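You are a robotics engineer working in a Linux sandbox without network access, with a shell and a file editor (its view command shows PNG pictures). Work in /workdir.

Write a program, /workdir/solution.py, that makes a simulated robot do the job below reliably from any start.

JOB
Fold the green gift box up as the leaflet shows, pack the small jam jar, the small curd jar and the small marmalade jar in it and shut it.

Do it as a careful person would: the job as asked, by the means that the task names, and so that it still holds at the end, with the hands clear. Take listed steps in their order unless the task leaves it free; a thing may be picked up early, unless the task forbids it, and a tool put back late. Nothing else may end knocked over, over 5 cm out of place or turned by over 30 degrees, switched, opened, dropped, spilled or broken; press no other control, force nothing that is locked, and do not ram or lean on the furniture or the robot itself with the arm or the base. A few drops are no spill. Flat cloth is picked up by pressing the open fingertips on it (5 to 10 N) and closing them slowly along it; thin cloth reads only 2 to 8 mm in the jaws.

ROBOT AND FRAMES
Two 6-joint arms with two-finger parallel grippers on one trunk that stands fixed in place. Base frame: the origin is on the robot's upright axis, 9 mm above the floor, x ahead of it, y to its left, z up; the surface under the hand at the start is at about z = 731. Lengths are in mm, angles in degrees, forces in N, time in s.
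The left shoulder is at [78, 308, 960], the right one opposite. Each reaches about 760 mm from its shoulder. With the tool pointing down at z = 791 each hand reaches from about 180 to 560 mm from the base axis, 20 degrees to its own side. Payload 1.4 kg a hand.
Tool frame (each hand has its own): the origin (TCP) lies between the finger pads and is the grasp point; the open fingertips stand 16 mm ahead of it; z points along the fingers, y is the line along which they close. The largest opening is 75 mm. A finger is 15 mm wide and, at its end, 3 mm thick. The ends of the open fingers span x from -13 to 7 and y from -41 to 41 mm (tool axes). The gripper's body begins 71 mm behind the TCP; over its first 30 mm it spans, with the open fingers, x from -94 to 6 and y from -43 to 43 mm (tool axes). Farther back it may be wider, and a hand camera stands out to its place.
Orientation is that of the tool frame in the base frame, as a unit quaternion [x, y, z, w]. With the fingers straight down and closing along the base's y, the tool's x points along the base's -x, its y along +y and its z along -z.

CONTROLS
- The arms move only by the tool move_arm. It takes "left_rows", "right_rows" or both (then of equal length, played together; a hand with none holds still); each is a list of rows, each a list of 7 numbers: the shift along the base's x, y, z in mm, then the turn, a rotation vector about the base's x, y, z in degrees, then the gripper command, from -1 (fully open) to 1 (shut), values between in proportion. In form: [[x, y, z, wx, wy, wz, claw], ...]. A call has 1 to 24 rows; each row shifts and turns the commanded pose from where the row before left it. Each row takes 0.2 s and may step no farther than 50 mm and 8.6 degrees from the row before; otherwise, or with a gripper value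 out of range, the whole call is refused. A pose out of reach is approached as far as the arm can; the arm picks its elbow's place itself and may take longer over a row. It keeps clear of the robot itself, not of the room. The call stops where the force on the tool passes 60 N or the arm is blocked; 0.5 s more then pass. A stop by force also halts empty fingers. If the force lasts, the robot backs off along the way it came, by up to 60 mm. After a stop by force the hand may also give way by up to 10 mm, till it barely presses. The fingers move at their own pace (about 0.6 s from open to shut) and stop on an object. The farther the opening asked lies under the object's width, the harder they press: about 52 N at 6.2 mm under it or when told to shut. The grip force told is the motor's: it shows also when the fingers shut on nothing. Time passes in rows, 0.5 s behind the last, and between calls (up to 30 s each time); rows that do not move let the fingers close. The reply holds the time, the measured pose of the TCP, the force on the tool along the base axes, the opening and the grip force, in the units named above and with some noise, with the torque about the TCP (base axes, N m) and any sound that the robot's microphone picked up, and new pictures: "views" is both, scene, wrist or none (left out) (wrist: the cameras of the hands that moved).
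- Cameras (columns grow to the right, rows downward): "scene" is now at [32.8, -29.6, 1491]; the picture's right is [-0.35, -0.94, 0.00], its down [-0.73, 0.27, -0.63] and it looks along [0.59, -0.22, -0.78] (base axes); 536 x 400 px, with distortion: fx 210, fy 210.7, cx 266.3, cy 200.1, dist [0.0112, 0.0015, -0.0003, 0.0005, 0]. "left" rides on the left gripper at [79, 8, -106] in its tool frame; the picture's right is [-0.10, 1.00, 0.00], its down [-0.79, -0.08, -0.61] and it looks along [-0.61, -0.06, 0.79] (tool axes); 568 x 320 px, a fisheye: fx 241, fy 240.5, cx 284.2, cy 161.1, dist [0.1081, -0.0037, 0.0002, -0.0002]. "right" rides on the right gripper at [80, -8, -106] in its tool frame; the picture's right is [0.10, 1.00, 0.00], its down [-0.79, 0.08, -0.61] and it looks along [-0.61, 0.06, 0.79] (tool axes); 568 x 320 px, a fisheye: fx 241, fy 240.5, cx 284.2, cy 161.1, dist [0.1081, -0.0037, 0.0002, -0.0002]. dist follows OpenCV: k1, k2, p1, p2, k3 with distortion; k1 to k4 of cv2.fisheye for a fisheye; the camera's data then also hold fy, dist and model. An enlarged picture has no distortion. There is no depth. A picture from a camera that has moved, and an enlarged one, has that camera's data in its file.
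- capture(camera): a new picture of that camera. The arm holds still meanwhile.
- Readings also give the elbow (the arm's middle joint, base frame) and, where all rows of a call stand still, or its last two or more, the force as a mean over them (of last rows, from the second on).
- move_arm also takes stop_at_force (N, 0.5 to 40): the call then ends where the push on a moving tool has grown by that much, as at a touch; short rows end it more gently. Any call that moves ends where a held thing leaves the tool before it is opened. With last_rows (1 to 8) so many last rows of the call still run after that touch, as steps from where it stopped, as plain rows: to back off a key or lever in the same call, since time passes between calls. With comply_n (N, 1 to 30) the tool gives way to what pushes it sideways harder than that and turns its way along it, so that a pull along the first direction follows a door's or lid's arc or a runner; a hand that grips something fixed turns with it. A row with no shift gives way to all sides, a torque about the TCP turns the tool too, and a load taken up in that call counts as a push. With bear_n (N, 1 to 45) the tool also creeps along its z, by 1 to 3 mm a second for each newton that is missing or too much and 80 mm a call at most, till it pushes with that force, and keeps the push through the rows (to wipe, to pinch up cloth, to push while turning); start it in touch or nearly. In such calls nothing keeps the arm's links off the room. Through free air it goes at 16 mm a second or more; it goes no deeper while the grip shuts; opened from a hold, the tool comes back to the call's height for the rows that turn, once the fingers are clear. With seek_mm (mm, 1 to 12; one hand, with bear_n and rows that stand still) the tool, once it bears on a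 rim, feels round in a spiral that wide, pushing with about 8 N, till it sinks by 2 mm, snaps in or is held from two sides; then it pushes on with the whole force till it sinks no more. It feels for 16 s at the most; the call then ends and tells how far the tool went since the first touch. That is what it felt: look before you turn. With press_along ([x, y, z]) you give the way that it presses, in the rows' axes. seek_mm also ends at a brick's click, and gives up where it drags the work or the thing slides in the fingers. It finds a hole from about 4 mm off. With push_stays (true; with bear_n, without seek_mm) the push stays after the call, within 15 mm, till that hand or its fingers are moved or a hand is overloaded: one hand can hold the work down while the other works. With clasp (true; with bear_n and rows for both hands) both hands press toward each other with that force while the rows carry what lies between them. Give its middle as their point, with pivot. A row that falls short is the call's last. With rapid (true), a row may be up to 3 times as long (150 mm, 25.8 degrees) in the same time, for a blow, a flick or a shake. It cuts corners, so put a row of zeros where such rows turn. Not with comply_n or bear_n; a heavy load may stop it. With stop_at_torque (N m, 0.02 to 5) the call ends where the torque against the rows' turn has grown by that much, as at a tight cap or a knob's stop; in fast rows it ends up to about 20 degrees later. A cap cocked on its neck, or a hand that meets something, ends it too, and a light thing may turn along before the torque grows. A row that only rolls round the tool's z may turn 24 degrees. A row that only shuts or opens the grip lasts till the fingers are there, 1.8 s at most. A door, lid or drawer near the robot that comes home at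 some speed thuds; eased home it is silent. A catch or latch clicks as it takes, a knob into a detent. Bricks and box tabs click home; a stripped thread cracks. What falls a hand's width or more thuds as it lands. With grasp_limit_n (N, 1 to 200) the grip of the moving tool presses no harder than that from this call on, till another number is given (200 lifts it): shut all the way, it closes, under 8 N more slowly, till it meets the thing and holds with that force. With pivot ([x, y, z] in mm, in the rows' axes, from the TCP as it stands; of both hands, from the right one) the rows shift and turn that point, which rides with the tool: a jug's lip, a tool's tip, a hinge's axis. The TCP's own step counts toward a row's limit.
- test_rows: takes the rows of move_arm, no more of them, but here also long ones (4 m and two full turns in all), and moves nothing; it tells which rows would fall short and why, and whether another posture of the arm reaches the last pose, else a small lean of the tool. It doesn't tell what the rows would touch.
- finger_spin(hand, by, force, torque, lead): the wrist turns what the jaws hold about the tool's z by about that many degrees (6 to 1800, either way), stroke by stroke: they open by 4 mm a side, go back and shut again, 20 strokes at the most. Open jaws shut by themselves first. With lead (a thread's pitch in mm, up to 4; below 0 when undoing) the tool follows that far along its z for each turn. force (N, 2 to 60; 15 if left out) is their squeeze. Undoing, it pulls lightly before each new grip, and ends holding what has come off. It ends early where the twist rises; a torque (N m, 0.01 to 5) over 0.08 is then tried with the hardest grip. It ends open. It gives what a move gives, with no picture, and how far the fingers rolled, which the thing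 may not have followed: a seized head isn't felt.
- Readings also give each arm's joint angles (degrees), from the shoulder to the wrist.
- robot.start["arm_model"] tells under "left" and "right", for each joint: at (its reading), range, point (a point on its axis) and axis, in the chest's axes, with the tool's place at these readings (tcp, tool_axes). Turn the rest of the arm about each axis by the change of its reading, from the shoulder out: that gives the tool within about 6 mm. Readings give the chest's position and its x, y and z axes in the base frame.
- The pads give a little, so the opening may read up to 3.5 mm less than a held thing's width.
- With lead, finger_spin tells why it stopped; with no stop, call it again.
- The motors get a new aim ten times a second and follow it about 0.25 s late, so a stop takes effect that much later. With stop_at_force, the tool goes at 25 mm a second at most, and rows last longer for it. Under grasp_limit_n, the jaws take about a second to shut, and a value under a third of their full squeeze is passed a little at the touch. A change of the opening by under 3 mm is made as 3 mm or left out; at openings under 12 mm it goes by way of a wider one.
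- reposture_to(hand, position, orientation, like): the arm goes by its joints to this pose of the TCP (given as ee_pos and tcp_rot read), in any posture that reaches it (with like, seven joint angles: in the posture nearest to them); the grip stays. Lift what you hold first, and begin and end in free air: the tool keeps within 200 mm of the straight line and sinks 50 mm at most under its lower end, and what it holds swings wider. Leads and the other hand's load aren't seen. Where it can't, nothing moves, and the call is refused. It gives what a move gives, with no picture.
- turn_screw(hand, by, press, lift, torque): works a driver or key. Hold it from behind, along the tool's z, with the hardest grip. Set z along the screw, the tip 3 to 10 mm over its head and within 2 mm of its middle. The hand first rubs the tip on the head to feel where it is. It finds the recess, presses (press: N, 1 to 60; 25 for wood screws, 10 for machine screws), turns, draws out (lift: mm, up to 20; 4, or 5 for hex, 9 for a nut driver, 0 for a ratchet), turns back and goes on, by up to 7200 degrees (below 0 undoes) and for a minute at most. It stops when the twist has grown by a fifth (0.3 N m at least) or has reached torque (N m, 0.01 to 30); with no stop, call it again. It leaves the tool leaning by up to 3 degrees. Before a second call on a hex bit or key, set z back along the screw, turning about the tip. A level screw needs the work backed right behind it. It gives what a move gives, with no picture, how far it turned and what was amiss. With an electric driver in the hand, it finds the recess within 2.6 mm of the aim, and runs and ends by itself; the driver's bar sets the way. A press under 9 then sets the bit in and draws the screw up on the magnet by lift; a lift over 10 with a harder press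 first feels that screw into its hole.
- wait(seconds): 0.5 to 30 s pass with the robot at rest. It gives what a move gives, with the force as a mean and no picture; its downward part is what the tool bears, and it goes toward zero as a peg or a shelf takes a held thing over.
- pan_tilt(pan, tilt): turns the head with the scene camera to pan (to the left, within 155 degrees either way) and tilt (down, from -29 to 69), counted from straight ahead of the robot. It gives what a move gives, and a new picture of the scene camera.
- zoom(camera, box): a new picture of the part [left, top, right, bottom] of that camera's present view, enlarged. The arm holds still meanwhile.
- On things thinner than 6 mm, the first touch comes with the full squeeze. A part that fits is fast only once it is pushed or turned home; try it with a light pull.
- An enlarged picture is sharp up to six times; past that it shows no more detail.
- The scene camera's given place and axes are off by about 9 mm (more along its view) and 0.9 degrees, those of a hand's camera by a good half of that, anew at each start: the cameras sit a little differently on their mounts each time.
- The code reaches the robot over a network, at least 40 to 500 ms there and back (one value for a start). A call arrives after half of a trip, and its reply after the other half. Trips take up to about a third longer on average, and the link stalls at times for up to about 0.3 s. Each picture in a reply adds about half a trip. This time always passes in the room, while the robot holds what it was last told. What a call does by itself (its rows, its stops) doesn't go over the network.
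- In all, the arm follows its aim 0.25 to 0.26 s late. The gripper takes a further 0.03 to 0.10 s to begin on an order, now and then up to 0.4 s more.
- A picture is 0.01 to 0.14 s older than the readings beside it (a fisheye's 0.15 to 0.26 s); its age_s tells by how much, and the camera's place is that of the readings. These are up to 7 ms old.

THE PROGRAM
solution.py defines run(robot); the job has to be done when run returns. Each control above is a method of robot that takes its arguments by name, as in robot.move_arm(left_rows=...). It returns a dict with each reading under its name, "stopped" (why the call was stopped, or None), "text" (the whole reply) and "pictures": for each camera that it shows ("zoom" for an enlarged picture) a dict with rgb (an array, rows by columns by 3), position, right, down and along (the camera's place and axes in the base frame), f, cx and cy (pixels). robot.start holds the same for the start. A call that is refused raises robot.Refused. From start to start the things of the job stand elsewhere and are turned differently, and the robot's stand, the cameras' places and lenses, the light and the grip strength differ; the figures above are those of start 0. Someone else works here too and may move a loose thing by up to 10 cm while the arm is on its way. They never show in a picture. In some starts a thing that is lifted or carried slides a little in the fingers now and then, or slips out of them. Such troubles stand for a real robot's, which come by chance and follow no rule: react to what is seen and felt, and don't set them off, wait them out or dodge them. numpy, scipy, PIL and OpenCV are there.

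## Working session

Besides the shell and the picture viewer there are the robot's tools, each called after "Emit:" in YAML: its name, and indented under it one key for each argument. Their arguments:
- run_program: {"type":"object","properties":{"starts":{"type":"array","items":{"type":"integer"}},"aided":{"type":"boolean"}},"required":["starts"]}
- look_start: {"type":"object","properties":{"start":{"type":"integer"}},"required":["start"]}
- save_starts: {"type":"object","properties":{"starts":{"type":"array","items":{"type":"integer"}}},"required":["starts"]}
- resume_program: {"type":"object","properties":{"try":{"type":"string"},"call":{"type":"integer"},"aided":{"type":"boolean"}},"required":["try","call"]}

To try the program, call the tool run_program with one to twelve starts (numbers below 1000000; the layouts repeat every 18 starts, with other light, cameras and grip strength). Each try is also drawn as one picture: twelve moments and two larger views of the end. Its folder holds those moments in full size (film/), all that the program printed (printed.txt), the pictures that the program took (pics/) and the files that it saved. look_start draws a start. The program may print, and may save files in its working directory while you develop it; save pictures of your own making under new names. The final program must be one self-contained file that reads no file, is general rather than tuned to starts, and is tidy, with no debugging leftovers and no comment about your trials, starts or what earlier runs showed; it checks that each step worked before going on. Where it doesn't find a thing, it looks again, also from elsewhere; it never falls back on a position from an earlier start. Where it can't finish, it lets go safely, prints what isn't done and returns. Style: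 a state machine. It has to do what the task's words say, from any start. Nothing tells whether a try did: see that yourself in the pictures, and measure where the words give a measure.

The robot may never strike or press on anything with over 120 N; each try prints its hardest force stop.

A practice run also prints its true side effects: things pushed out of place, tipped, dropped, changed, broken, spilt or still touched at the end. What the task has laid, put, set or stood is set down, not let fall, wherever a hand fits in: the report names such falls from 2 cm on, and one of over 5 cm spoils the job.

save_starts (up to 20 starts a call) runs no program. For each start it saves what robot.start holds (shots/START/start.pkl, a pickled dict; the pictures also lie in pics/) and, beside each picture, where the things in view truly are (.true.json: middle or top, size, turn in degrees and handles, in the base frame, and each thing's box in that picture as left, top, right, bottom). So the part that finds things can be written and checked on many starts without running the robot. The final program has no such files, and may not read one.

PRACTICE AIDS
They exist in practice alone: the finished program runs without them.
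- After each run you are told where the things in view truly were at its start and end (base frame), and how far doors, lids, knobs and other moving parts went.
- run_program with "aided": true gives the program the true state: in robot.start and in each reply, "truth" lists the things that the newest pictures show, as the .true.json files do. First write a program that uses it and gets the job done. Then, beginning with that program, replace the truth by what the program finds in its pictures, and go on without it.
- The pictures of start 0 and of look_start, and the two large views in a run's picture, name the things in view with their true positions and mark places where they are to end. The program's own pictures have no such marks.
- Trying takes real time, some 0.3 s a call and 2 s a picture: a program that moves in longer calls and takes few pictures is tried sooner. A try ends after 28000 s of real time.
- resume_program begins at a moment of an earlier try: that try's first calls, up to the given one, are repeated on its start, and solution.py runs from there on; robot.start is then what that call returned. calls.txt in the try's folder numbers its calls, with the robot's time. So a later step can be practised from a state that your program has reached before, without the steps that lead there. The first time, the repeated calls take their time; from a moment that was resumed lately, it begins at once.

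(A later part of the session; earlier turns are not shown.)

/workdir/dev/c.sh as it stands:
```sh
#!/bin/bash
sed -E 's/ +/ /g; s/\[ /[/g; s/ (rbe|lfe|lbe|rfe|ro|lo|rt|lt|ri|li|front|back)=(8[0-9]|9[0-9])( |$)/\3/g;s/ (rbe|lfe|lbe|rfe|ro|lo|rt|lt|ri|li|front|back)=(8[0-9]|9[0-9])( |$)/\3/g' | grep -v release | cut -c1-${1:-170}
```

```bash
cd /workdir && cat src/f_hands.py src/h_walls.py
```

```text
# ---------------------------------------------------------------- what the steps share
# Poses are written for the right hand and mirrored for the left.

def sided(hand, goal):
    if hand == "right":
        return goal
    if isinstance(goal, Goal):
        return Goal(sided(hand, goal.pose), goal.opening, goal.push * (-1, 1, 1), goal.twist * (1, -1, -1))
    return np.diag([-1.0, 1, 1, 1]) @ goal @ np.diag([1.0, -1, 1, 1])


def outward(hand, tip):
    """The heading from the hand's shoulder to a point of the base frame, and the distance."""
    x, y = tip[:2] - SHOULDER[hand][:2]
    return math.degrees(math.atan2(y, x)), math.hypot(x, y)


def leaning(hand, tip, lean, roll=0):
    """A pose in the base frame that leans toward the shoulder or, below 0, away from the trunk."""
    toe, _ = outward(hand, tip)
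    return hand_pose(tip, toe + roll, -lean * vec(cos(toe), sin(toe)) if lean > 0 else (-lean, 0))


def comfort(hand, pose):
    """How far the arm stays from the ends of its joints, from the trunk and from its own shoulder."""
    return min(joint_margin(hand, pose), trunk_gap(pose) - 15, outward(hand, backed(pose, 350)[:3, 3])[1] - 190)


def waypoint(rig, hand, tip):
    """A comfortable pose with the fingertips at a point of the box frame."""
    tip = carry(rig.box, tip)
    poses = [leaning(hand, tip, lean) for lean in sorted(range(-25, 66, 5), key=lambda lean: abs(lean - 8))]
    return inverse(rig.box) @ max(poses, key=lambda pose: min(comfort(hand, pose), 18))


def aside(rig, hand, x=250, y=440, toe=-45):
    """Where a hand waits, out of the head camera's view of the table."""
    side = 1 if hand == "left" else -1
    return inverse(rig.box) @ hand_pose((x, y * side, rig.box[2, 3] + 240), toe * side)


def beside(hand):
    """Where a hand waits over its end of the box."""
    return sided(hand, hand_pose((190, -15, 140), 90, (22, -18)))


def press(rig, hand, pose, force):
    """Holds the box down with shut fingers."""
    rig.go(hand, Goal(backed(up(pose, 14), 70), 0), up(pose, 14))
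    rig.look(hand)
    rig.go(hand, Goal(pose, push=-2 * Z), speed=30)
    require(abs(rig.lag(hand)[2]) < 8, f"the {hand} hand didn't land on the box")
    rig.go(hand, Goal(pose, push=-force * Z), speed=100)
    rig.expect_box(4, 1)


def lift_off(rig, hand, height):
    pose = rig.pose(hand)
    rig.go(hand, pose, up(pose, 20), speed=60)
    rig.go(hand, up(pose, height))
    rig.expect_box(3, 1)


def let_go(rig, hand):
    pose = rig.pose(hand)
    rig.go(hand, pose, Goal(pose, 30), rest=1)
    rig.go(hand, backed(pose, 45), up(backed(pose, 45), 50))


def require_card(rig, hand):
    require(0.3 < rig.width(hand) < 9, f"the {hand} hand has missed the card")


def require_fold(rig, name, low, high):
    require(low < rig.folds[name] < high, f"the {name} panel stands at {rig.folds[name]:.0f} degrees")


def search_box(rig, camera, shapes):
    """Takes the hands aside, and finds where the box stands and which of the shapes (sets of folds) it has."""
    rig.travel({hand: aside(rig, hand) for hand in HANDS})
    view, flat = rig.view(camera), max(map(abs, rig.folds.values())) < 40
    sightings = [(*find_box(*view, folds, rig.box, *((500, 180) if flat else (200, 87))), folds) for folds in shapes]
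    score, place, folds = max(sightings, key=lambda sighting: sighting[0])
    require(score > 0.4, "the box isn't in view")
    rig.folds = dict(folds)
    rig.expect_box(10, 4, place)
    unsure = [name for name in PANELS if np.ptp([shape[name] for shape in shapes]) > 10]
    rig.look(camera, *unsure, doubt=8, otherwise=[shape for shape in shapes if shape != folds])


# ---------------------------------------------------------------- leaflet step 2: front and back walls

FRONT_CREASE = vec(0, -HALF_Y, BOARD / 2)


def prise_up(rig, name, edge, squeeze):
    """Bends a flat panel up: one finger presses behind its crease while the other squeezes its free edge."""
    hand, span, gap = "right", 74, 5.5
    out, edge = np.sign(edge[1]) * Y, vec(*edge, 0)
    axis = np.cross(out, Z)

    def standing(lean):
        level = up(about(edge, lean * Y) @ hand_pose(edge + (gap - span / 2) * out, 180), 6 * sin(lean))
        return about(edge + gap * out, -2.4 * axis) @ level

    def goal(pose, inner, outer, opening):
        arm = pose[:3, 1] * np.sign(pose[:3, 1] @ out) * span / 2000
        return Goal(pose, opening, inner + outer, np.cross(arm, outer - inner))

    def tipped(angle):
        return about(edge - (span - gap) * out + BOARD * Z, angle * axis) @ shifted(landed, *(-gap / 2 * out))

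    landed = max(map(standing, range(0, 31, 3)), key=lambda pose: min(joint_margin(hand, rig.box @ pose), 20))
    holding = -29 * Z - 2 * out
    rig.travel({hand: Goal(backed(landed, 60), span), "left": aside(rig, "left")})
    rig.go(hand, up(landed, 12))
    rig.look(hand)
    rig.settle(hand, tolerance=2.5)
    rig.go(hand, goal(landed, -Z, -Z, span), speed=30)
    rig.go(hand, goal(landed, -20 * Z, -8 * Z, span), speed=100)
    rig.go(hand, goal(tipped(0), holding, -5 * Z, 0), grasp_limit_n=squeeze, rest=2)
    angle = 0
    while angle < 24 and rig.width(hand) > 57:
        angle += 8
        rig.go(hand, goal(tipped(angle), holding, 4 * Z, 0), speed=40)
    rig.go(hand, goal(tipped(angle), -10 * Z, 0 * Z, FULL_OPENING), rest=1)
    rig.go(hand, tipped(angle), backed(tipped(angle), 25), backed(landed, 80), grasp_limit_n=200)
    rig.folds[name] = 12
    rig.expect_box(8, 2)
    rig.look(hand, name, doubt=6)


def lift_edge(rig, name, edge):
    """Each stroke leaves the edge higher, and so gives the next one a better hold."""
    for squeeze in (10, 10, 14, 8):
        if rig.folds[name] < 14:
            prise_up(rig, name, edge, squeeze)
    require_fold(rig, name, 11, 105)


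def lift_edges(job):
    lift_edge(job.rig, "front", (30, -LID_Y))
    lift_edge(job.rig, "flap", (0, END_Y))


def pusher(tip, elevation, lean):
    """Fingers at tip whose wrist rises from the lid's side by elevation and leans toward the robot."""
    return pointing(tip, vec(sin(lean), cos(elevation) * cos(lean), sin(elevation) * cos(lean)), X)


def wall_stroke(side, x, steps, radius, drag=0.0):
    """Goals on the outside of the back (side 1) or front wall (-1); steps: wall angle, elevation, force."""
    goals = []
    for angle, elevation, force in steps:
        along, inward = vec(0, side * cos(angle), sin(angle)), vec(0, -side * sin(angle), cos(angle))
        tip = vec(x, side * HALF_Y, BOARD / 2) + radius * along - 4.2 * inward
        goals.append(Goal(pusher(tip, 90 - side * (90 - elevation), 10), 0,
                          force * inward + min(force, 12) * drag * along))
    return goals


def raise_front(job):
    """The wall is folded far over, since it springs back by nearly half."""
    rig, hand, other = job.rig, "right", "left"
    if rig.folds["front"] > 75:
        return
    hold = pusher((-30, 31, 4), 61, 15)
    over = wall_stroke(-1, -30, [(8, 45, 0), (25, 45, 1), (45, 45, 3), (65, 45, 4), (90, 45, 4.5),
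                                       (115, 45, 5), (136, 55, 7), (146, 60, 19), (157, 63, 27)], 52)
    back = wall_stroke(-1, -30, [(148, 60, 8), (130, 50, 3), (105, 50, 1), (85, 45, 0), (65, 45, 0)], 52)
    rig.travel({hand: Goal(up(hold, 80), 0), other: Goal(shifted(over[0].pose, 0, -35, 70), 0)})
    press(rig, hand, hold, 22)
    rig.go(other, shifted(over[0].pose, 0, -30, 8))
    rig.look(other, "front", doubt=4)
    rig.go(other, shifted(over[0].pose, 0, -22, 0))
    rig.settle(other)
    rig.go(other, *over, speed=80, rest=2)
    rig.go(other, *back, shifted(back[-1].pose, 0, -40, 70), speed=100)
    before, ears = dict(rig.folds), [f"{side} front ear" for side in HANDS]
    rig.folds.update(dict.fromkeys(ears, -35), front=86)
    rig.look(other, "front", *ears, doubt=6, otherwise=[before])
    lift_off(rig, hand, 60)
    require_fold(rig, "front", 70, 105)


def raise_back(job):
    """A finger gets under the flap, lifts the lid till the wall's crease gives, and then folds the wall far over."""
    rig, hand, other = job.rig, "right", "left"

    def under_flap(back, lid, depth, elevation, force):
        T = panel_frames({"back": back, "lid": lid, "flap": rig.folds["flap"]})["flap"]
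        return Goal(pusher(carry(T, (0, END_Y - depth, -2.7)), elevation, 10), 0, force * T[:3, 2])

    if rig.folds["back"] > 70:
        return
    hold, entry = pusher((0, -24, 4), 107, 18), pusher((0, END_Y - 12, 5), 38, 10)
    rig.travel({hand: Goal(shifted(entry, 0, 25, 70), 0), other: Goal(up(hold, 90), 0)})
    press(rig, other, hold, 22)
    rig.go(hand, shifted(entry, 0, 25, 10))
    rig.look(hand, "flap", doubt=4)
    rig.go(hand, shifted(entry, 0, 20, 0))
    rig.settle(hand)
    rig.go(hand, entry, *[under_flap(*step) for step in (
        (10, 7, 14, 32, 0.5), (20, 14, 22, 30, 0.7), (35, 18, 30, 30, 0.9), (55, 15, 32, 30, 1.1),
        (80, 12, 32, 35, 1.4))], speed=100)
    rig.folds.update(back=38, lid=2)
    rig.go(hand, *[under_flap(*step) for step in ((48, 25, 32, 30, 0.5), (33, 15, 30, 30, 0), (20, 8, 25, 30, 0))],
           pusher((0, 170, 25), 33, 10), speed=120)
    rig.go(hand, *wall_stroke(1, 0, [(25, 30, 0), (45, 30, 1), (65, 32, 2)], 58), speed=80)
    hold = rig.goal[other]
    for steps in ([(78, 32, 3), (90, 32, 4), (100, 33, 8), (112, 36, 11)], [(124, 41, 11), (136, 46, 12)],
                  [(146, 50, 21), (157, 53, 29)]):
        counter = [hold._replace(push=hold.push + 0.4 * force * sin(angle) * Y) for angle, _, force in steps]
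        rig.move({hand: wall_stroke(1, 0, steps, 59, 0.15), other: counter}, speed=70, rest=1)
    back = wall_stroke(1, 0, [(148, 52, 9), (130, 46, 3), (105, 38, 1), (85, 33, 0), (65, 30, 0)], 58)
    rig.move({hand: back, other: [hold]}, speed=100)
    rig.folds.update({f"{side} back ear": -35 for side in HANDS}, back=82, lid=-32)
    rig.go(hand, shifted(back[-1].pose, 0, 130, 30))
    lift_off(rig, other, 100)
    rig.look(other, "front", "back", "lid", "flap", doubt=8)
    require_fold(rig, "back", 62, 105)


def front_grip(hand, angle, x, lean):
    return about(FRONT_CREASE, (90 - angle) * X) @ sided(hand, hand_pose((x, -HALF_Y, 39.5), 180, (lean, 0)))


def holding_front(pose, down, torque):
    """Presses down through the front wall's crease, and the wall inward with a torque."""
    lever = (vec(pose[0, 3], *FRONT_CREASE[1:]) - pose[:3, 3]) / 1000
    return Goal(pose, None, -down * Z, np.cross(lever, -down * Z) - torque * X)


def pinch_front(rig, hand, x, lean):
    def pose():
        angle = rig.folds["front"]
        return shifted(front_grip(hand, 92, x, lean), 0, -55 * cos(angle) - 1.5, WALL * (sin(angle) - 1))

    rig.go(hand, Goal(up(pose(), 95), 36), up(pose(), 45))
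    rig.look(hand, "front")
    rig.go(hand, up(pose(), 35), pose(), speed=100)
    rig.go(hand, Goal(pose(), 0), grasp_limit_n=200, rest=2)
    require_card(rig, hand)


def hold_front(rig, hand):
    pinch_front(rig, hand, 45, 32)
    rig.go(hand, holding_front(front_grip(hand, 90, 45, 32), 14, 0.02), speed=80)


def turn_box(job):
    """Takes the box by its front wall and slides it round till it faces the robot."""
    rig, hand, other, target = job.rig, "right", "left", job.plan.facing
    if remoteness(rig.box, target) < 45:
        return
    over_lid = [waypoint(rig, hand, (0, 240, 230))] if rig.pose(hand)[1, 3] > 100 else []
    rig.travel({other: aside(rig, other)})
    rig.go(hand, *over_lid, waypoint(rig, hand, (30, 20, 240)))
    pinch_front(rig, hand, 30, 25)
    held, start = holding_front(up(front_grip(hand, 88, 30, 25), 3), 0, 0.04), rig.box
    rig.go(hand, *[held._replace(pose=inverse(start) @ between(start, target, share) @ held.pose)
                   for share in np.linspace(0, 1, 6)], speed=120)
    rig.settle(hand, tolerance=5)
    rig.expect_box(6, 3, target)
    rig.folds["front"] = 80
    let_go(rig, hand)
    rig.look(hand, "front", "back", "lid")
    distance, angle = offset(rig.box, target)
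    require(distance < 25 and angle < 10, "the box hasn't come round")


# ---------------------------------------------------------------- leaflet step 3: ears

def fold_ear(rig, hand, wall):
    name, front = f"{hand} {wall} ear", wall == "front"
    sagged = 78 if rig.folds[f"{OTHER[hand]} {wall} ear"] < -20 else 64 if front else 56

    def outside(angle, force=0.0, gap=5, reach=34, lift=0):
        leaning_wall = min(rig.folds[wall], np.interp(angle, (40, 140), (95, sagged)))
        T = panel_frames({wall: leaning_wall, f"right {wall} ear": angle})[f"right {wall} ear"]
        tip = carry(T, (EAR_X + reach, -76 if front else 76, -gap)) + lift * Z
        if front:
            pose = hand_pose(tip, 32, (np.interp(angle, (90, 150), (22, 12)), -12))
        else:
            pose = hand_pose(tip, np.interp(angle, (20, 70), (60, 32)), (np.interp(angle, (20, 70), (34, 20)), -22))
        return sided(hand, Goal(pose, 0, force * T[:3, 2]))

    def under_wing(angle, dx, dy, z=13):
        x, y, _ = carry(panel_frames({wall: rig.folds[wall], "right back ear": angle})["right back ear"], (137, 72, 0))
        return sided(hand, Goal(hand_pose((x + dx, y + dy, z), 88, (52, -15)), 0))

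    angle = rig.folds[name]
    hooked = not front and angle < 25
    rig.go(hand, *((under_wing(angle, 45, -50, 70), under_wing(angle, 30, 10, 22)) if hooked else
                   (outside(angle + 25, 0, 0, 85, 70), outside(angle, 0, 5, 75))))
    rig.look(hand, wall, name, doubt=6)
    angle, hook = rig.folds[name], []
    if hooked:
        rig.go(hand, under_wing(angle, 15, 22, 16), under_wing(angle, -18, 22))
        hook, angle = [under_wing(angle, -18, 10), under_wing(max(angle, 0), -18, 8, 15)], max(angle, 0) + 25
    else:
        rig.go(hand, outside(angle, 0, 18, 65), outside(angle, 0, 18))
    rig.settle(hand, tolerance=2.5)
    rig.go(hand, *hook, *[outside(a, np.interp(a, (-35, 5, 158), (0, 1, 3))) for a in np.linspace(angle, 158, 8)],
           speed=80, rest=1)
    rig.go(hand, outside(130, 1.3), outside(100), outside(70, 0, 8), outside(55, 0, 15, 45, 70), speed=110)
    before = dict(rig.folds)
    rig.folds.update({name: 85, wall: sagged + 2})
    rig.look(hand, wall, name, doubt=7, otherwise=[before])
    require_fold(rig, name, 74, 125)


def fold_ears(job):
    rig = job.rig
    for hand in ("right", "left"):
        other, walls = OTHER[hand], [wall for wall in ("front", "back") if rig.folds[f"{hand} {wall} ear"] < 74]
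        if walls:
            rig.travel({hand: sided(hand, hand_pose((170, -60, 110), 60, (20, -10)))})
            rig.travel({other: waypoint(rig, other, (-110 if hand == "right" else 110, -20, 150))})
            press(rig, other, sided(hand, hand_pose((-32, -3, 4), 90, (-17, -20))), 22)
            for wall in walls:
                fold_ear(rig, hand, wall)
            lift_off(rig, other, 110)


# ---------------------------------------------------------------- leaflet steps 4 and 5: side walls

def side_panels(hand):
    return [f"{hand} {name}" for name in ("outer", "top", "inner")]


def raise_side(rig, hand):
    """The other hand lifts the box by its front wall, so that a finger gets under the side wall.

    The front wall is left leaning, which keeps its ear off the rising side.
    """
    other = OTHER[hand]

    def low(x):
        return sided(hand, hand_pose((x, -25, 9), 90, (48, -15)))

    def under(angles, reach, force, dip, lean):
        T = panel_frames(dict(zip(side_panels("right"), angles)))["right inner"]
        pose = hand_pose(carry(T, (INNER_X + reach, -6, -3.5)), 90, lean)
        return sided(hand, Goal(pose, 0, -force * vec(cos(dip), 0, sin(dip))))

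    rig.travel({hand: Goal(up(low(END_X + 25), 90), 0)})
    rig.go(hand, up(low(END_X + 25), 15))
    pinch_front(rig, other, 45, 22)
    grip = front_grip(other, 80, 45, 22)
    rig.go(other, holding_front(grip, 2, 0.04), up(front_grip(other, 72, 45, 22), 30))
    rig.folds["front"] = 80
    rig.go(hand, low(END_X + 25), low(END_X - 16), speed=100)
    rig.go(other, holding_front(grip, 2, 0.04), holding_front(grip, 14, 0.04), speed=80)
    require_card(rig, other)
    rig.go(hand, *[under(*step) for step in (
        ((15, 5, 5), 45, 0.4, -65, (48, -15)), ((40, 8, 8), 42, 0.7, -35, (50, -15)),
        ((62, 8, 6), 40, 1, -10, (52, -20)), ((84, 10, 8), 40, 1.3, 10, (52, -25)))], speed=100)
    rig.go(hand, *[under((angle, 4, 3), 40, 0, 0, (52, -20)) for angle in (62, 45, 28)])
    before = dict(rig.folds)
    rig.folds.update(zip(side_panels(hand), (40, 3, 2)))
    rig.expect_box(5, 2)
    rig.look(hand, *side_panels(hand), otherwise=[before])
    rig.go(hand, up(low(END_X + 25), 50), up(low(END_X + 15), 125), beside(hand))
    require_fold(rig, f"{hand} outer", 25, 80)


def hold_back_ear(rig, hand):
    """Pulls the back wall upright by its ear, turned in past the front ear, and holds the box down by it."""
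    name, upright = f"{hand} back ear", np.interp(rig.box[0, 3], (410, 470), (60, 42))

    def grip(wall, ear=90):
        T = panel_frames({"back": wall, "right back ear": ear})["right back ear"]
        return sided(hand, hand_pose(carry(T, (EAR_X + 29, HALF_Y + 28, BOARD / 2)), 90, (0, upright - wall)))

    def held(wall, down):
        pose = grip(wall, 108)
        return Goal(pose, None, -down * Z, X * (np.cross(HALF_Y * Y - pose[:3, 3], -down * Z)[0] / 1000 + 0.03))

    rig.go(hand, Goal(shifted(grip(rig.folds["back"], rig.folds[name]), 0, -20, 65), 32))
    rig.look(hand, "back", "front", name)
    pose = grip(rig.folds["back"], rig.folds[name])
    rig.go(hand, shifted(pose, 0, -15, 40), pose, speed=100)
    rig.settle(hand, tolerance=2)
    rig.go(hand, Goal(pose, 0), rest=2)
    require_card(rig, hand)
    rig.go(hand, *map(held, np.linspace(rig.folds["back"], 85, 4), (1, 4, 10, 20)), speed=80)
    rig.folds["back"] = 86
    rig.expect_box(5, 2)


def roll_side(rig, hand):
    """Rolls a raised side wall in between the open fingers, and slides its tab into the slot."""
    other = OTHER[hand]
    hold = rig.goal[other]
    toward_hold = np.sign(hold.pose[1, 3])

    def astride(x, z, lean, span, push=(0, 0), opening=None):
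        """The outer fingertip is at (x, z). A level push aims at the holding hand, lest the box turn."""
        middle = vec(x - span / 2 * cos(lean), 3 + toward_hold * np.interp(lean, (30, 60), (0, 10)),
                     z + span / 2 * sin(lean))
        pose = about(middle, lean * Y) @ hand_pose(middle, 90, (0, -22))
        return sided(hand, Goal(pose, opening or span, vec(push[0], 0.2 * toward_hold * max(0, -push[0]), push[1])))

    def work(steps, **options):
        goals = [astride(*step) for step in steps]
        rig.move({hand: goals, other: [hold._replace(push=hold.push - 0.6 * goal.push[0] * X) for goal in goals]},
                 **options)

    rig.travel({hand: astride(255, 110, 55, 45)})
    rig.go(hand, astride(245, 22, 62, 40), astride(200, 18, 62, 40))
    rig.look(hand, *side_panels(hand), "back", "front", doubt=4)
    work([(175, 25, 62, 45), (148, 42, 64, 62, (-1, 0)), (122, 50, 65, 70, (-1.5, -0.3)),
          (96, 47, 60, 65, (-2.8, -2.3)), (95, 40, 46, 51, (-2, -4.5))], speed=60, rest=1)
    rig.folds.update(zip(side_panels(hand), (90, 65, max(13, rig.folds[f"{hand} inner"] - 10))))
    rig.expect_box(6, 4)
    with contextlib.suppress(Trouble):
        rig.look(hand, *side_panels(hand))
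    work([(95, 48, 30, 31, (-1.2, -7.5)), (95, 45, 14, 28, (-1, -7)), (95, 28, 4, 29, (-1, -5)),
          (95, 13, -3, 30, (-1, -3.5))], speed=60, rest=2)
    work([(95, 13, -3, 22, (-1, -1)), (95, 14, -2, 10, (0, 0), 8)], rest=2)
    work([(95, 12, -3, 10, (6, -10), 8)], speed=60, rest=2)
    work([(103, 6, -5, 18, (7.5, -7))], speed=20, rest=2)
    work([(103, 8, -2, 20), (105, 10, 0, 30), (105, 90, 0, 30)], speed=100)
    rig.folds.update(zip(side_panels(hand), (90, 80, 100)))
    rig.expect_box(5, 2)
    rig.look(hand, *side_panels(hand), doubt=6, otherwise=[dict(zip(side_panels(hand), (50, 45, 60)))])
    require_fold(rig, f"{hand} outer", 78, 102)
    let_go(rig, other)
    rig.go(other, beside(other))


def lock_side(rig, hand):
    """Presses on a rolled wall, so that its tab clicks home."""
    rim = sided(hand, hand_pose((85, 0, 66), 15, (0, -10)))
    rig.go(hand, Goal(up(rim, 30), 0), up(rim, 8))
    rig.look(hand)
    rig.settle(hand)
    rig.go(hand, Goal(rim, push=-2 * Z), Goal(rim, push=-15 * Z), speed=30, rest=1)
    lift_off(rig, hand, 60)
    rig.folds.update(zip(side_panels(hand), (90, 92, 88)))
    rig.folds.update({f"{hand} front ear": 90, f"{hand} back ear": 90}, front=89, back=89)


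def raise_sides(job):
    rig = job.rig
    for hand in ("right", "left"):
        other = OTHER[hand]
        if rig.folds[f"{hand} outer"] < 25:
            raise_side(rig, hand)
            if hand == "left":
                rig.go(other, holding_front(front_grip(other, 92, 45, 22), 14, 0.07), speed=60, rest=1)
                rig.folds["front"] = 85
            let_go(rig, other)


def finish_side(rig, hand, hold):
    if rig.folds[f"{hand} outer"] < 78:
        rig.travel({OTHER[hand]: up(beside(OTHER[hand]), 15)})
        hold(rig, OTHER[hand])
        roll_side(rig, hand)
    lock_side(rig, hand)


def roll_left_side(job):
    finish_side(job.rig, "left", hold_back_ear)


def roll_right_side(job):
    finish_side(job.rig, "right", hold_front)
```

```bash
cd /workdir && cat src/e_rig.py
```

```text
# ---------------------------------------------------------------- where things truly are

class Estimate:
    """Kalman filter over the box's place, each arm's errors and the head camera's error."""

    BOX = slice(0, 4)  # x, y, table height, heading
    PART = {"left": slice(4, 22), "right": slice(22, 40), "scene": slice(40, 46)}
    # joint offsets, sag of three joints, fingertip shift, shoulder shift, shoulder turn
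    ARM_SPREAD = [1, 1, 1, 3, 3, 3] + [0.7] * 3 + [1.2] * 3 + [7] * 3 + [0.6] * 3
    SLACK = vec(0.8, 0.8, 0.5, 0.15, 0.15, 0.15)  # the part of a camera's error that isn't modelled

    def __init__(self):
        self.values = np.r_[0, 0, TABLE_GUESS, np.zeros(43)]
        self.covariance = np.diag(vec(0, 0, 12, 0, *self.ARM_SPREAD * 2, 6, 6, 8, 0.6, 0.6, 0.6) ** 2)

    def box(self, values=None):
        x, y, z, angle = (self.values if values is None else values)[self.BOX]
        return frame((x, y, z), turn(angle * Z))

    def box_may_have_moved(self, shift, angle):
        self.covariance[self.BOX, self.BOX] += np.diag(vec(shift, shift, 0, angle) ** 2)

    def true_pose(self, part, read, values=None):
        """The true pose of a hand, or of the head camera, that is read as given."""
        e = (self.values if values is None else values)[self.PART[part]]
        if part == "scene":
            return nudged(read, e)
        q = joints_for(part, read)
        if q is None:
            return read
        links = link_frames(part, q)
        hand = (links[5][:3, 3] + links[6][:3, 3]) / 2
        across = links[0][:3, 0]
        levers = [(hand - links[joint][:3, 3]) @ across / 400 for joint in (1, 2, 3)]
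        q = q + e[:6] + vec(0, *(e[6:9] * levers), 0, 0)
        return frame(e[12:15]) @ about(SHOULDER[part], e[15:18]) @ link_frames(part, q)[-1] @ frame(e[9:12])

    def reading_for(self, hand, pose):
        """The reading at which the hand truly has the pose."""
        read = pose
        for _ in range(3):
            read = nudged(read, difference(pose, self.true_pose(hand, read)))
        return read

    def updated(self, view_of, fit):
        """The estimate after a picture, that picture's camera in the box frame, and its fit.

        view_of(values) gives that camera, fit(camera, its covariance) fits it to the picture.
        """
        camera = view_of(self.values)
        jacobian = np.column_stack([difference(view_of(self.values + 0.01 * step), camera) / 0.01
                                    for step in np.eye(len(self.values))])
        prior = jacobian @ self.covariance @ jacobian.T + np.diag(self.SLACK ** 2)
        found = fit(camera, prior)
        gain = self.covariance @ jacobian.T @ np.linalg.inv(prior)
        covariance = self.covariance - gain @ (prior - found.covariance[:6, :6]) @ gain.T
        after = Estimate()
        after.values, after.covariance = self.values + gain @ found.change[:6], (covariance + covariance.T) / 2
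        return after, nudged(camera, found.change), found


# ---------------------------------------------------------------- the robot

PICTURE_AGE = 0.4  # seconds after which a hand's camera shows where the hand has come to rest
LOAD_LEFT = 0.15  # the share of its push that an arm keeps when its aim is reset to its reading


class Goal(NamedTuple):
    """A pose of the fingertips in the box frame, an opening, and what to exert there (N, N m)."""
    pose: np.ndarray
    opening: float = None
    push: np.ndarray = np.zeros(3)
    twist: np.ndarray = np.zeros(3)


def as_goal(goal):
    return goal if isinstance(goal, Goal) else Goal(goal)


class Rig:
    """The robot, moved and watched in the frame of the box."""

    def __init__(self, robot):
        self.robot = robot
        self.reply = robot.start
        self.estimate = Estimate()
        self.folds = dict.fromkeys(PANELS, 0.0)
        self.aim = {hand: self.reading(hand) for hand in HANDS}
        self.opening = {hand: self.width(hand) for hand in HANDS}
        self.goal = dict.fromkeys(HANDS)
        self.wanted = {hand: joints_for(hand, self.aim[hand]) for hand in HANDS}
        self.lead = {hand: np.zeros(6) for hand in HANDS}
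        self.trim = {hand: np.zeros(6) for hand in HANDS}
        pictures = robot.start["pictures"]
        self.gains = {camera: white_balance(Picture(data)) for camera, data in pictures.items()}
        pictures = {camera: Picture(data, self.gains[camera]) for camera, data in pictures.items()}
        self.card = card_greenness(pictures.values())
        self.overview = pictures["scene"]
        self.nominal_mount = {hand: inverse(self.reading(hand)) @ pictures[hand].pose for hand in HANDS}
        self.mount = {hand: calibrate_mount(pictures[hand], self.nominal_mount[hand], self.width(hand))[0]
                      for hand in HANDS}

    def call(self, control, **arguments):
        try:
            reply = getattr(self.robot, control)(**arguments)
        except self.robot.Refused as refusal:
            raise Trouble(f"{control} was refused: {refusal}") from refusal
        if "left_ee_pos" in reply:
            self.reply = reply
        return reply

    # -- what the arms feel

    def reading(self, hand):
        axes = Rotation.from_quat(self.reply[f"{hand}_tcp_rot"]).as_matrix()
        return frame(self.reply[f"{hand}_ee_pos"], axes) @ TIP

    def width(self, hand):
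        return self.reply[f"{hand}_grip_width"]

    @property
    def box(self):
        return self.estimate.box()

    def pose_at(self, hand, read):
        """The hand's true pose in the box frame at a reading."""
        return inverse(self.box) @ nudged(self.estimate.true_pose(hand, read), self.trim[hand])

    def pose(self, hand):
        return self.pose_at(hand, self.reading(hand))

    def lag(self, hand):
        """From the fingertips to their goal."""
        return self.goal[hand].pose[:3, 3] - self.pose(hand)[:3, 3]

    # -- moving

    def joints(self, hand, pose):
        """The joint readings at which the hand truly has the pose, leant a little where the arm needs it."""
        pose = nudged(self.box @ pose, -self.trim[hand])
        across = unit(np.cross(pose[:3, 3] - SHOULDER[hand], Z))
        for lean in sorted(range(-12, 13, 2), key=abs):
            q = joints_for(hand, self.estimate.reading_for(hand, about(pose[:3, 3], lean * across) @ pose))
            if q is not None and np.all((LOWEST < q) & (q < HIGHEST)) and q[2] > FOREARM_BEND + 18:
                return q
        raise Trouble(f"the {hand} hand can't reach its place")

    def aim_for(self, hand, goal):
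        """What to command so that the soft joints, led by their friction, meet the goal."""
        q = self.joints(hand, goal.pose)
        step, self.wanted[hand] = q - self.wanted[hand], q
        self.lead[hand] += np.minimum(abs(step), 1) * (np.sign(step) * FRICTION - self.lead[hand])
        levers, axes = tip_levers(hand, q) @ self.box[:3, :3]
        return link_frames(hand, q + self.lead[hand] + (levers @ goal.push + axes @ goal.twist) / STIFFNESS)[-1]

    def move(self, paths, speed=150.0, rest=0, **options):
        """Moves hands together, each through its list of goals or poses; with None it waits a turn.

        rest is a number of still rows at the end; options go to move_arm.
        """
        tracks = {hand: [(self.aim[hand], self.opening[hand])] for hand in paths}
        for goals in itertools.zip_longest(*paths.values()):
            legs, count = {}, 1
            for hand, goal in zip(paths, goals):
                aim, opening = before = tracks[hand][-1]
                if goal is not None:
                    goal = self.goal[hand] = as_goal(goal)
                    aim, opening = self.aim_for(hand, goal), opening if goal.opening is None else goal.opening
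                legs[hand] = (*before, aim, opening)
                change = difference(aim, before[0])
                count = max(count, math.ceil(np.linalg.norm(change[:3]) / (0.2 * speed)),
                            math.ceil(np.linalg.norm(change[3:]) / min(7.0, speed / 10)))
            for hand, (a, was, b, now) in legs.items():
                tracks[hand] += [(between(a, b, t), was + (now - was) * t) for t in np.arange(1, count + 1) / count]
        steps = [dict(zip(paths, step)) for step in zip(*[track[1:] + track[-1:] * rest for track in tracks.values()])]
        while steps:
            del steps[:self.play(steps[:24], options)]

    def play(self, steps, options):
        """Sends steps, each an aim and an opening for some hands, and returns how many of them were made."""
        rows = {f"{hand}_rows": [] for hand in steps[0]}
        for step in steps:
            for hand, (aim, self.opening[hand]) in step.items():
                before = self.aim[hand] @ inverse(TIP)
                change = difference(aim @ inverse(TIP), before)
                change /= max(1, np.linalg.norm(change[:3]) / 49, np.linalg.norm(change[3:]) / 8.5)
                claw = np.clip(1 - 2 * self.opening[hand] / FULL_OPENING, -1, 1)
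                rows[f"{hand}_rows"].append(np.round([*change, claw], 4).tolist())
                self.aim[hand] = nudged(before, change) @ TIP
        reply = self.call("move_arm", **rows, **options)
        if not reply["stopped"] and "out of reach" not in reply["text"]:
            return len(steps)
        lost_touch = re.search(r"row (\d+).*left the tool", reply["stopped"] or "")
        count = max(1, int(lost_touch[1]) - 1) if lost_touch else 1
        for hand, (aim, _) in steps[count - 1].items():
            self.aim[hand] = between(self.reading(hand), aim, LOAD_LEFT if lost_touch else 0)
        require(lost_touch, f"a move was stopped: {reply['stopped'] or 'out of reach'}")
        return count

    def go(self, hand, *goals, **options):
        self.move({hand: goals}, **options)

    def travel(self, goals, **options):
        """Takes hands through free air to their goals, turning each joint evenly and without sinking.

        Where they come to rest tells how far the robot's own aim has drifted from the one kept here.
        """
        paths = {}
        for hand, goal in goals.items():
            ends = self.pose(hand), as_goal(goal).pose
            postures = np.linspace(joints_for(hand, self.reading(hand)), self.joints(hand, ends[1]), 5)[1:-1]
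            poses = [self.pose_at(hand, link_frames(hand, q)[-1]) for q in postures]
            lowest = min(end[2, 3] for end in ends)
            paths[hand] = [up(pose, max(0, lowest - pose[2, 3])) for pose in poses] + [goal]
        self.move(paths, speed=200, **options)
        for hand in goals:
            drift = difference(self.reading(hand), link_frames(hand, self.wanted[hand])[-1])
            size = np.linalg.norm(drift[:3])
            require(size < 30, f"something is in the {hand} arm's way")
            self.aim[hand] = nudged(self.aim[hand], drift * np.interp(size, (2, 8), (0.25, 0.9)))

    def settle(self, *hands, tolerance=1.2):
        """Brings hands that are in free air closer to their goals."""
        for _ in range(4):
            off = [hand for hand in hands if np.linalg.norm(self.lag(hand)) > tolerance]
            if not off:
                return
            for hand in off:
                self.wanted[hand] = self.joints(hand, self.goal[hand].pose)
                self.lead[hand] += np.clip(self.wanted[hand] - joints_for(hand, self.reading(hand)), -1.5, 1.5)
            self.move({hand: [self.goal[hand]] for hand in off})

    # -- looking

    def picture(self, camera, control="capture", **arguments):
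        if control != "pan_tilt":
            arguments["camera"] = camera
        if camera in HANDS:
            time.sleep(PICTURE_AGE)
        pictures = self.call(control, **arguments)["pictures"]
        return Picture(pictures["zoom" if control == "zoom" else camera], self.gains[camera], self.card)

    def close_up(self, points):
        """The head camera's enlarged picture of points in the base frame."""
        whole = self.overview
        pixels = whole.project(carry(inverse(self.head_camera(whole)), points))
        corners = np.clip([pixels.min(0) - 8, pixels.max(0) + 8], 0, (whole.width, whole.height))
        return self.picture("scene", "zoom", box=corners.astype(int).ravel().tolist())

    def head_camera(self, picture):
        return self.estimate.true_pose("scene", picture.pose)

    def view(self, camera):
        """A new picture, and its camera's true pose."""
        picture = self.picture(camera)
        if camera == "scene":
            return picture, self.head_camera(picture)
        return picture, self.box @ self.pose(camera) @ self.mount[camera]

    def expect_box(self, shift, angle, place=None):
        """The box now stands at place, or where it stood, give or take shift and angle."""
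        if place is not None:
            self.estimate.values[[0, 1, 3]] = *place[:2, 3], heading(place)
        self.estimate.box_may_have_moved(shift, angle)

    def look(self, camera, *free, doubt=5.0, otherwise=()):
        """Looks at the box and corrects its place, the camera's pose and the free folds.

        otherwise lists other folds that the box may have instead of the believed ones.
        """
        if camera == "scene":
            picture = self.close_up(carry(self.box, np.concatenate(box_outlines(self.folds))))
            read, mount = picture.pose, np.eye(4)
        else:
            picture = self.picture(camera)
            read, mount = picture.pose @ inverse(self.nominal_mount[camera]), self.mount[camera]
        doubts = {name: 2.0 for name, angle in self.folds.items() if angle} | dict.fromkeys(free, doubt)

        def view_of(values):
            return inverse(self.estimate.box(values)) @ self.estimate.true_pose(camera, read, values) @ mount

        def trial(folds):
            def fit(pose, prior):
                whole = np.diag(np.r_[np.zeros(6), list(doubts.values())] ** 2)
                whole[:6, :6] = prior
                return fit_box(picture, pose, folds, list(doubts), whole)
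            return (*self.estimate.updated(view_of, fit), folds)

        trials = [trial(self.folds | other) for other in ({}, *otherwise)]
        if max(found.share for _, _, found, _ in trials) < 0.7:
            self.expect_box(10, 5)
            trials.append(trial(dict(self.folds)))
        estimate, pose, found, folds = max(trials, key=lambda result: result[2].share)
        if found.share < 0.5:
            raise Trouble("the box doesn't look as it should")
        self.estimate, self.folds = estimate, folds
        for name, change in zip(doubts, found.change[6:]):
            self.folds[name] += change
        if camera in HANDS:
            self.trim[camera] = difference(self.box @ pose @ inverse(mount), estimate.true_pose(camera, read))
        return found

    def glance(self, hand, *free):
        """Reads folds with a hand that is bent by its load, and so tells little about the box's place."""
        kept = copy.deepcopy((self.estimate, self.trim))
        self.expect_box(6, 2)
        with contextlib.suppress(Trouble):
            self.look(hand, *free, doubt=8)
        self.estimate, self.trim = kept
```

```bash
cd /workdir && sed -n '/STATE .* BACK/,/STATE .* TURN/p' runs/122_start41/log.txt | dev/c.sh 150 | head -50; cat dev/peek.py; cat src/c_arm.py | sed -n 1,132p
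```

```text
STATE 221 BACK box 391 -1 -175 lfe=-36 rfe=-36
 222 m raise_back R[0 284 76] lag[0 -1 -1] F[0 -1 0] w0.0 L[-3 -24 97] lag[3 0 -3] F[0 0 -1] w0.0
 223 m press L[0 -24 18] lag[0 0 0] F[0 1 -1] w0.0
 224 look press l #37 201/206 err[-2.6 0.4] -0.7
 225 m press L[-2 -25 4] lag[2 1 0] F[0 1 -3] w0.0
 226 m press L[0 -31 0] lag[0 7 4] F[0 1 -22] w0.0
 227 m raise_back R[0 284 15] lag[0 -1 0] F[-1 -1 -1] w0.0
 228 look raise_back r #38 189/207 err[-5.3 -5.4] 0.4 flap=14/14
 229 m raise_back R[1 279 4] lag[-1 -1 1] F[0 -1 -1] w0.0
 230 m raise_back R[1 278 5] lag[-1 1 0] F[-1 -1 -1] w0.0
 231 m raise_back R[-1 278 4] lag[1 0 1] F[-1 -1 0] w0.0
 232 m raise_back R[0 278 4] lag[0 0 1] F[0 0 0] w0.0
 233 m raise_back R[2 56 185] lag[-2 1 3] F[0 0 0] w0.0
 234 m raise_back R[-1 171 25] lag[1 -1 0] F[0 -1 -1] w0.0
 235 m raise_back R[2 80 51] lag[-2 0 1] F[0 -1 1] w0.0
 236 m raise_back R[5 25 60] lag[-5 8 -2] F[0 -6 -1] w0.0 L[-4 -28 1] lag[4 4 3] F[1 4 -21] w0.0
 237 m raise_back R[7 5 47] lag[-7 7 -2] F[0 -7 -6] w0.0 L[-4 -28 1] lag[4 4 3] F[0 4 -21] w0.0
 238 m raise_back R[11 -9 25] lag[-11 7 3] F[0 -10 -24] w0.0 L[-4 -27 1] lag[4 3 3] F[1 5 -21] w0.0
 ! 239 the left forearm leant on something, up to 9 N | stopped in row 13 (left hand): the arm was blocked (forearm on something outside); the command
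 239 m raise_back R[0 80 53] lag[0 0 0] F[0 0 0] w0.0 L[-14 -18 12] lag[14 -6 -8] F[0 0 0] w0.0
!! Trying to raise the back wall: a move was stopped: stopped in row 13 (left hand): the arm was blocked (forearm on something outside); the commanded
 ! 240 the left forearm leant on something, up to 5 N
 ! 241 the left forearm leant on something, up to 4 N
STATE 247 RECOVER box 384 12 -175 t1 flap=15 lid=-28 front=77 back=79 rfe=-31 lfe=-31 rbe=-21 lbe=-21
 248 m search_box L[112 -464 232] lag[-11 14 8] F[-1 7 13] w14.0 R[168 428 241] lag[-1 -1 -1] F[0 0 1] w14.0
 250 look search_box s #39 482/511 err[-5.8 1. ] 0.4 back=79 lid=-29/-28 lbe=-35 rbe=-21/-21
STATE 250 EDGES box 384 12 -175 flap=15 lid=-28 rfe=-31 rbe=-21
STATE 250 BACK box 384 12 -175 flap=15 lid=-28 rfe=-31 rbe=-21
STATE 250 TURN box 384 12 -175 flap=15 lid=-28 rfe=-31 rbe=-21
import numpy as np,cv2
def run(robot):
    T={};ims=[]
    for c in ('left','right','scene'):
        r=robot.capture(camera=c)
        T.update({t['name']:t for t in r.get('truth',[])})
        if c!='scene': ims.append(cv2.resize(r['pictures'][c]['rgb'],(795,448)))
    b=T['green gift box']['box'] if 'box' in T['green gift box'] else None
    p=r['pictures']['scene'];d=np.array(T['green gift box']['centre'])+(0,0,40)-p['position'];u=p['cx']+p['f']*(d@p['right'])/(d@p['along']);v=p['cy']+p['f']*(d@p['down'])/(d@p['along'])
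    z=robot.zoom(camera='scene',box=[int(u-50),int(v-37),int(u+50),int(v+38)])['pictures']['zoom']['rgb']
    cv2.imwrite('/workdir/view/m.png',np.hstack([np.vstack(ims),cv2.resize(z,(896,672)).tolist()+[[[0,0,0]]*896]*224]).astype(np.uint8)[...,::-1])
    print(T['green gift box']['tilt'],{k[15:]:round(t['now']) for k,t in T.items() if 'now' in t})


# ---------------------------------------------------------------- arms
# A hand's pose is the frame of its fingertips: the tool's axes, with the
# origin midway between the ends of the fingers.

TIP = frame((0.5, 0, 15.5))
FULL_OPENING = 75.0
HAND_CORNERS = [(x, side * y, z) for side in (-1, 1) for x, y, z in (
    (0, 41, 0), (-94, 44, -84), (0, 60, -70), (-138, 28, -130), (-138, 28, -205), (106, 23, -113))]
SHOULDER = {"left": vec(60, 300, 960), "right": vec(60, -300, 960)}
SHOULDER_OUT, UPPER_ARM, FOREARM, FOREARM_BEND, WRIST_LINK = 20.0, 264.0, 252.2, 13.76, 74.0
WRIST_TO_TIP = vec(44.0, 0, 166.0) + TIP[:3, 3]
LOWEST = vec(-140, -88, 2, -88, -88, -118)
HIGHEST = vec(140, 118, 175, 88, 88, 118)
STIFFNESS = np.radians(vec(80, 80, 80, 10, 10, 10))  # N m for each degree that a joint gives
FRICTION = vec(0.15, 0.33, 0.3, 0.25, 0.25, 0.2)  # degrees that a joint trails its aim


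def joints_for(hand, pose):
    """Swing, shoulder, elbow, pitch, yaw and roll for a pose; None if it is too far."""
    axes = pose[:3, :3]
    wrist = pose[:3, 3] - axes @ WRIST_TO_TIP - SHOULDER[hand]
    swing = math.degrees(math.atan2(wrist[1], wrist[0]))
    back = turn(-swing * Z)
    wrist, axes = back @ wrist, back @ axes
    pitch = math.degrees(math.atan2(axes[0, 2], axes[2, 2])) % 360
    yaw = math.degrees(math.asin(np.clip(-axes[1, 2], -1, 1)))
    rest = (turn(pitch * Y) @ turn(yaw * X)).T @ axes
    roll = math.degrees(math.atan2(rest[1, 0], rest[0, 0]))
    out, up = wrist[0] - SHOULDER_OUT - WRIST_LINK * sin(pitch), wrist[2] - WRIST_LINK * cos(pitch)
    straight = (out * out + up * up - UPPER_ARM ** 2 - FOREARM ** 2) / (2 * UPPER_ARM * FOREARM)
    if abs(straight) >= 1:
        return None
    bend = math.degrees(math.acos(straight))
    shoulder = math.degrees(math.atan2(out, up)
                            - math.atan2(FOREARM * sin(bend), UPPER_ARM + FOREARM * cos(bend)))
    elbow = bend + FOREARM_BEND
    return vec(swing, shoulder, elbow, pitch - shoulder - elbow, yaw, roll)


def link_frames(hand, q):
    """Frames at the six joints and, last, at the fingertips."""
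    steps = ((SHOULDER[hand], Z), (SHOULDER_OUT * X, Y), (UPPER_ARM * Z, Y),
             (FOREARM * vec(-sin(FOREARM_BEND), 0, cos(FOREARM_BEND)), Y),
             (WRIST_LINK * Z, X), (0 * Z, Z))
    frames = [np.eye(4)]
    for (shift, axis), angle in zip(steps, q):
        frames.append(frames[-1] @ frame(shift, turn(axis * angle)))
    return frames[1:] + [frames[-1] @ frame(WRIST_TO_TIP)]


def tip_levers(hand, q):
    """Torque on each joint for each N, and for each N m, at the fingertips (base axes)."""
    *links, tip = link_frames(hand, q)
    axes = np.array([link[:3, axis] for link, axis in zip(links, (2, 1, 1, 1, 0, 2))])
    return np.array([np.cross(axes, [tip[:3, 3] - link[:3, 3] for link in links]) / 1000, axes])


def joint_margin(hand, pose):
    """Degrees between the pose and the nearest end of a joint."""
    q = joints_for(hand, pose)
    if q is None:
        return -90.0
    return float(min((q - LOWEST).min(), (HIGHEST - q).min(), q[2] - FOREARM_BEND - 20))


def hand_pose(tip, toe, lean=(0, 0)):
    """Fingers down at tip, their slanted edge toward the heading toe (degrees).

    lean: degrees by which the wrist is then tipped toward x and toward y.
    """
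    upright = turn(toe * Z) @ np.diag([-1.0, 1.0, -1.0])
    return frame(tip, turn((-lean[1], lean[0], 0)) @ upright)


def pointing(tip, wrist, camera):
    """Fingers at tip, with the wrist and the camera lying in the given directions from them."""
    z = -unit(wrist)
    x = unit(camera - z * (camera @ z))
    return frame(tip, np.column_stack([x, np.cross(z, x), z]))


def trunk_gap(pose):
    """About how far a hand is from the robot's trunk."""
    x, y, z = carry(pose, (-20, 0, -103))
    height = (z - 850) / 100
    return x - 247 + 36.5 * height + 13 * max(height, -1.4) ** 2 + 0.8 * max(0, abs(y) - 380)


def finger_edges(opening):
    """Points on the fingers' outline as the hand's camera sees it, and the directions there."""
    corners = np.array([(6.3, 21, -59.5), (6.3, 7.4, -27.1), (6.3, 2.7, -0.3), (6.3, 0, -0.3),
                        (-6.2, 0, -0.3), (-34.3, 1.35, -31.5)]) + (0, opening / 2 + 0.5, 0)
    spans = ((8, 0.03, 0.9), (8, 0.1, 0.92), (2, 0.4, 0.6), (3, 0.3, 0.8), (10, 0.1, 1.0))
    points, directions = [], []
    for side in (-1, 1):
        ends = corners * (1, side, 1)
        for a, b, (count, first, last) in zip(ends, ends[1:], spans):
            points += [a + (b - a) * t for t in np.linspace(first, last, count)]
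            directions += [side * unit(b - a)] * count
    return np.array(points), np.array(directions)


def image_normals(picture, points, directions):
    pixels = picture.project(points)
    along = picture.project(points + 0.3 * directions) - pixels
    along /= np.linalg.norm(along, axis=1, keepdims=True) + 1e-9
    return pixels, np.column_stack([-along[:, 1], along[:, 0]])


def calibrate_mount(picture, nominal, opening):
    """Where the camera truly sits on the hand, from the open fingers in its picture.

    Returns that frame and the share of the fingers' outline that fits it.
    """
    points, directions = finger_edges(opening)
    change = np.zeros(6)
    for reach in (20, 14, 9, 5, 3):
        view = inverse(nudged(nominal, change))
        pixels, normals = image_normals(picture, carry(view, points), directions @ view[:3, :3].T)
        offsets = np.arange(-reach, reach + 0.1, 0.5)
        light = picture.colours(pixels[:, None] + offsets[:, None] * normals[:, None]).max(-1)
        found, strength = steepest_rise(light, offsets, np.roll(light, 4, 1) < 95)
        seen = pixels + found[:, None] * normals

        def residuals(c):
            now = picture.project(carry(inverse(nudged(nominal, c)), points))
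            return ((now - seen) * normals).sum(1)[strength > 25]

        change, _ = solve(residuals, change, vec(4, 4, 4, 0.3, 0.3, 0.3), reach / 6)
    return nudged(nominal, change), np.sum(abs(residuals(change)) < 0.6) / len(points)
```

```bash
cd /workdir && cp dev/peek.py solution.py; sed -n '/STATE .* BACK/,/STATE .* TURN/p' runs/122_start40/log.txt | dev/c.sh 130 | tail -14
```

```text
 191 m raise_back R[1 168 27] lag[-1 2 -2] F[0 -1 -1] w0.0
 192 m raise_back R[1 79 51] lag[-1 1 1] F[0 -1 1] w0.0
 193 m raise_back R[6 24 60] lag[-6 9 -2] F[1 -6 -1] w0.0 L[2 -29 1] lag[-2 5 3] F[0 4 -22] w0.0
 194 m raise_back R[7 5 45] lag[-7 7 0] F[0 -6 -5] w0.0 L[2 -30 1] lag[-2 6 3] F[0 3 -22] w0.0
 195 m raise_back R[10 -7 22] lag[-10 6 7] F[0 -9 -23] w0.0 L[2 -28 1] lag[-2 4 3] F[0 4 -22] w0.0
 ! 196 the left forearm leant on something, up to 7 N
 196 m raise_back R[2 78 51] lag[-2 2 1] F[1 2 1] w0.0 L[4 -32 -1] lag[-4 8 5] F[0 0 -22] w0.0
 ! 197 the left forearm leant on something, up to 8 N
 197 m raise_back R[0 209 83] lag[0 1 -1] F[-1 0 0] w0.0
 ! 198 the left forearm leant on something, up to 8 N
 198 m lift_off L[2 -33 19] lag[2 1 1] F[0 -1 2] w0.0
 199 m lift_off L[1 -34 99] lag[3 1 0] F[0 0 1] w0.0
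 200 look raise_back l #29 187/236 err[-9.7 -1.6] -0.5 front=75/75 back=82/83 lid=-29/-31 flap=15/17 lfe=-36/-24
STATE 200 TURN box 400 -4 -174 front=75 flap=17 lid=-31 rfe=-36 lfe=-24 rbe=-34 lbe=-34
```

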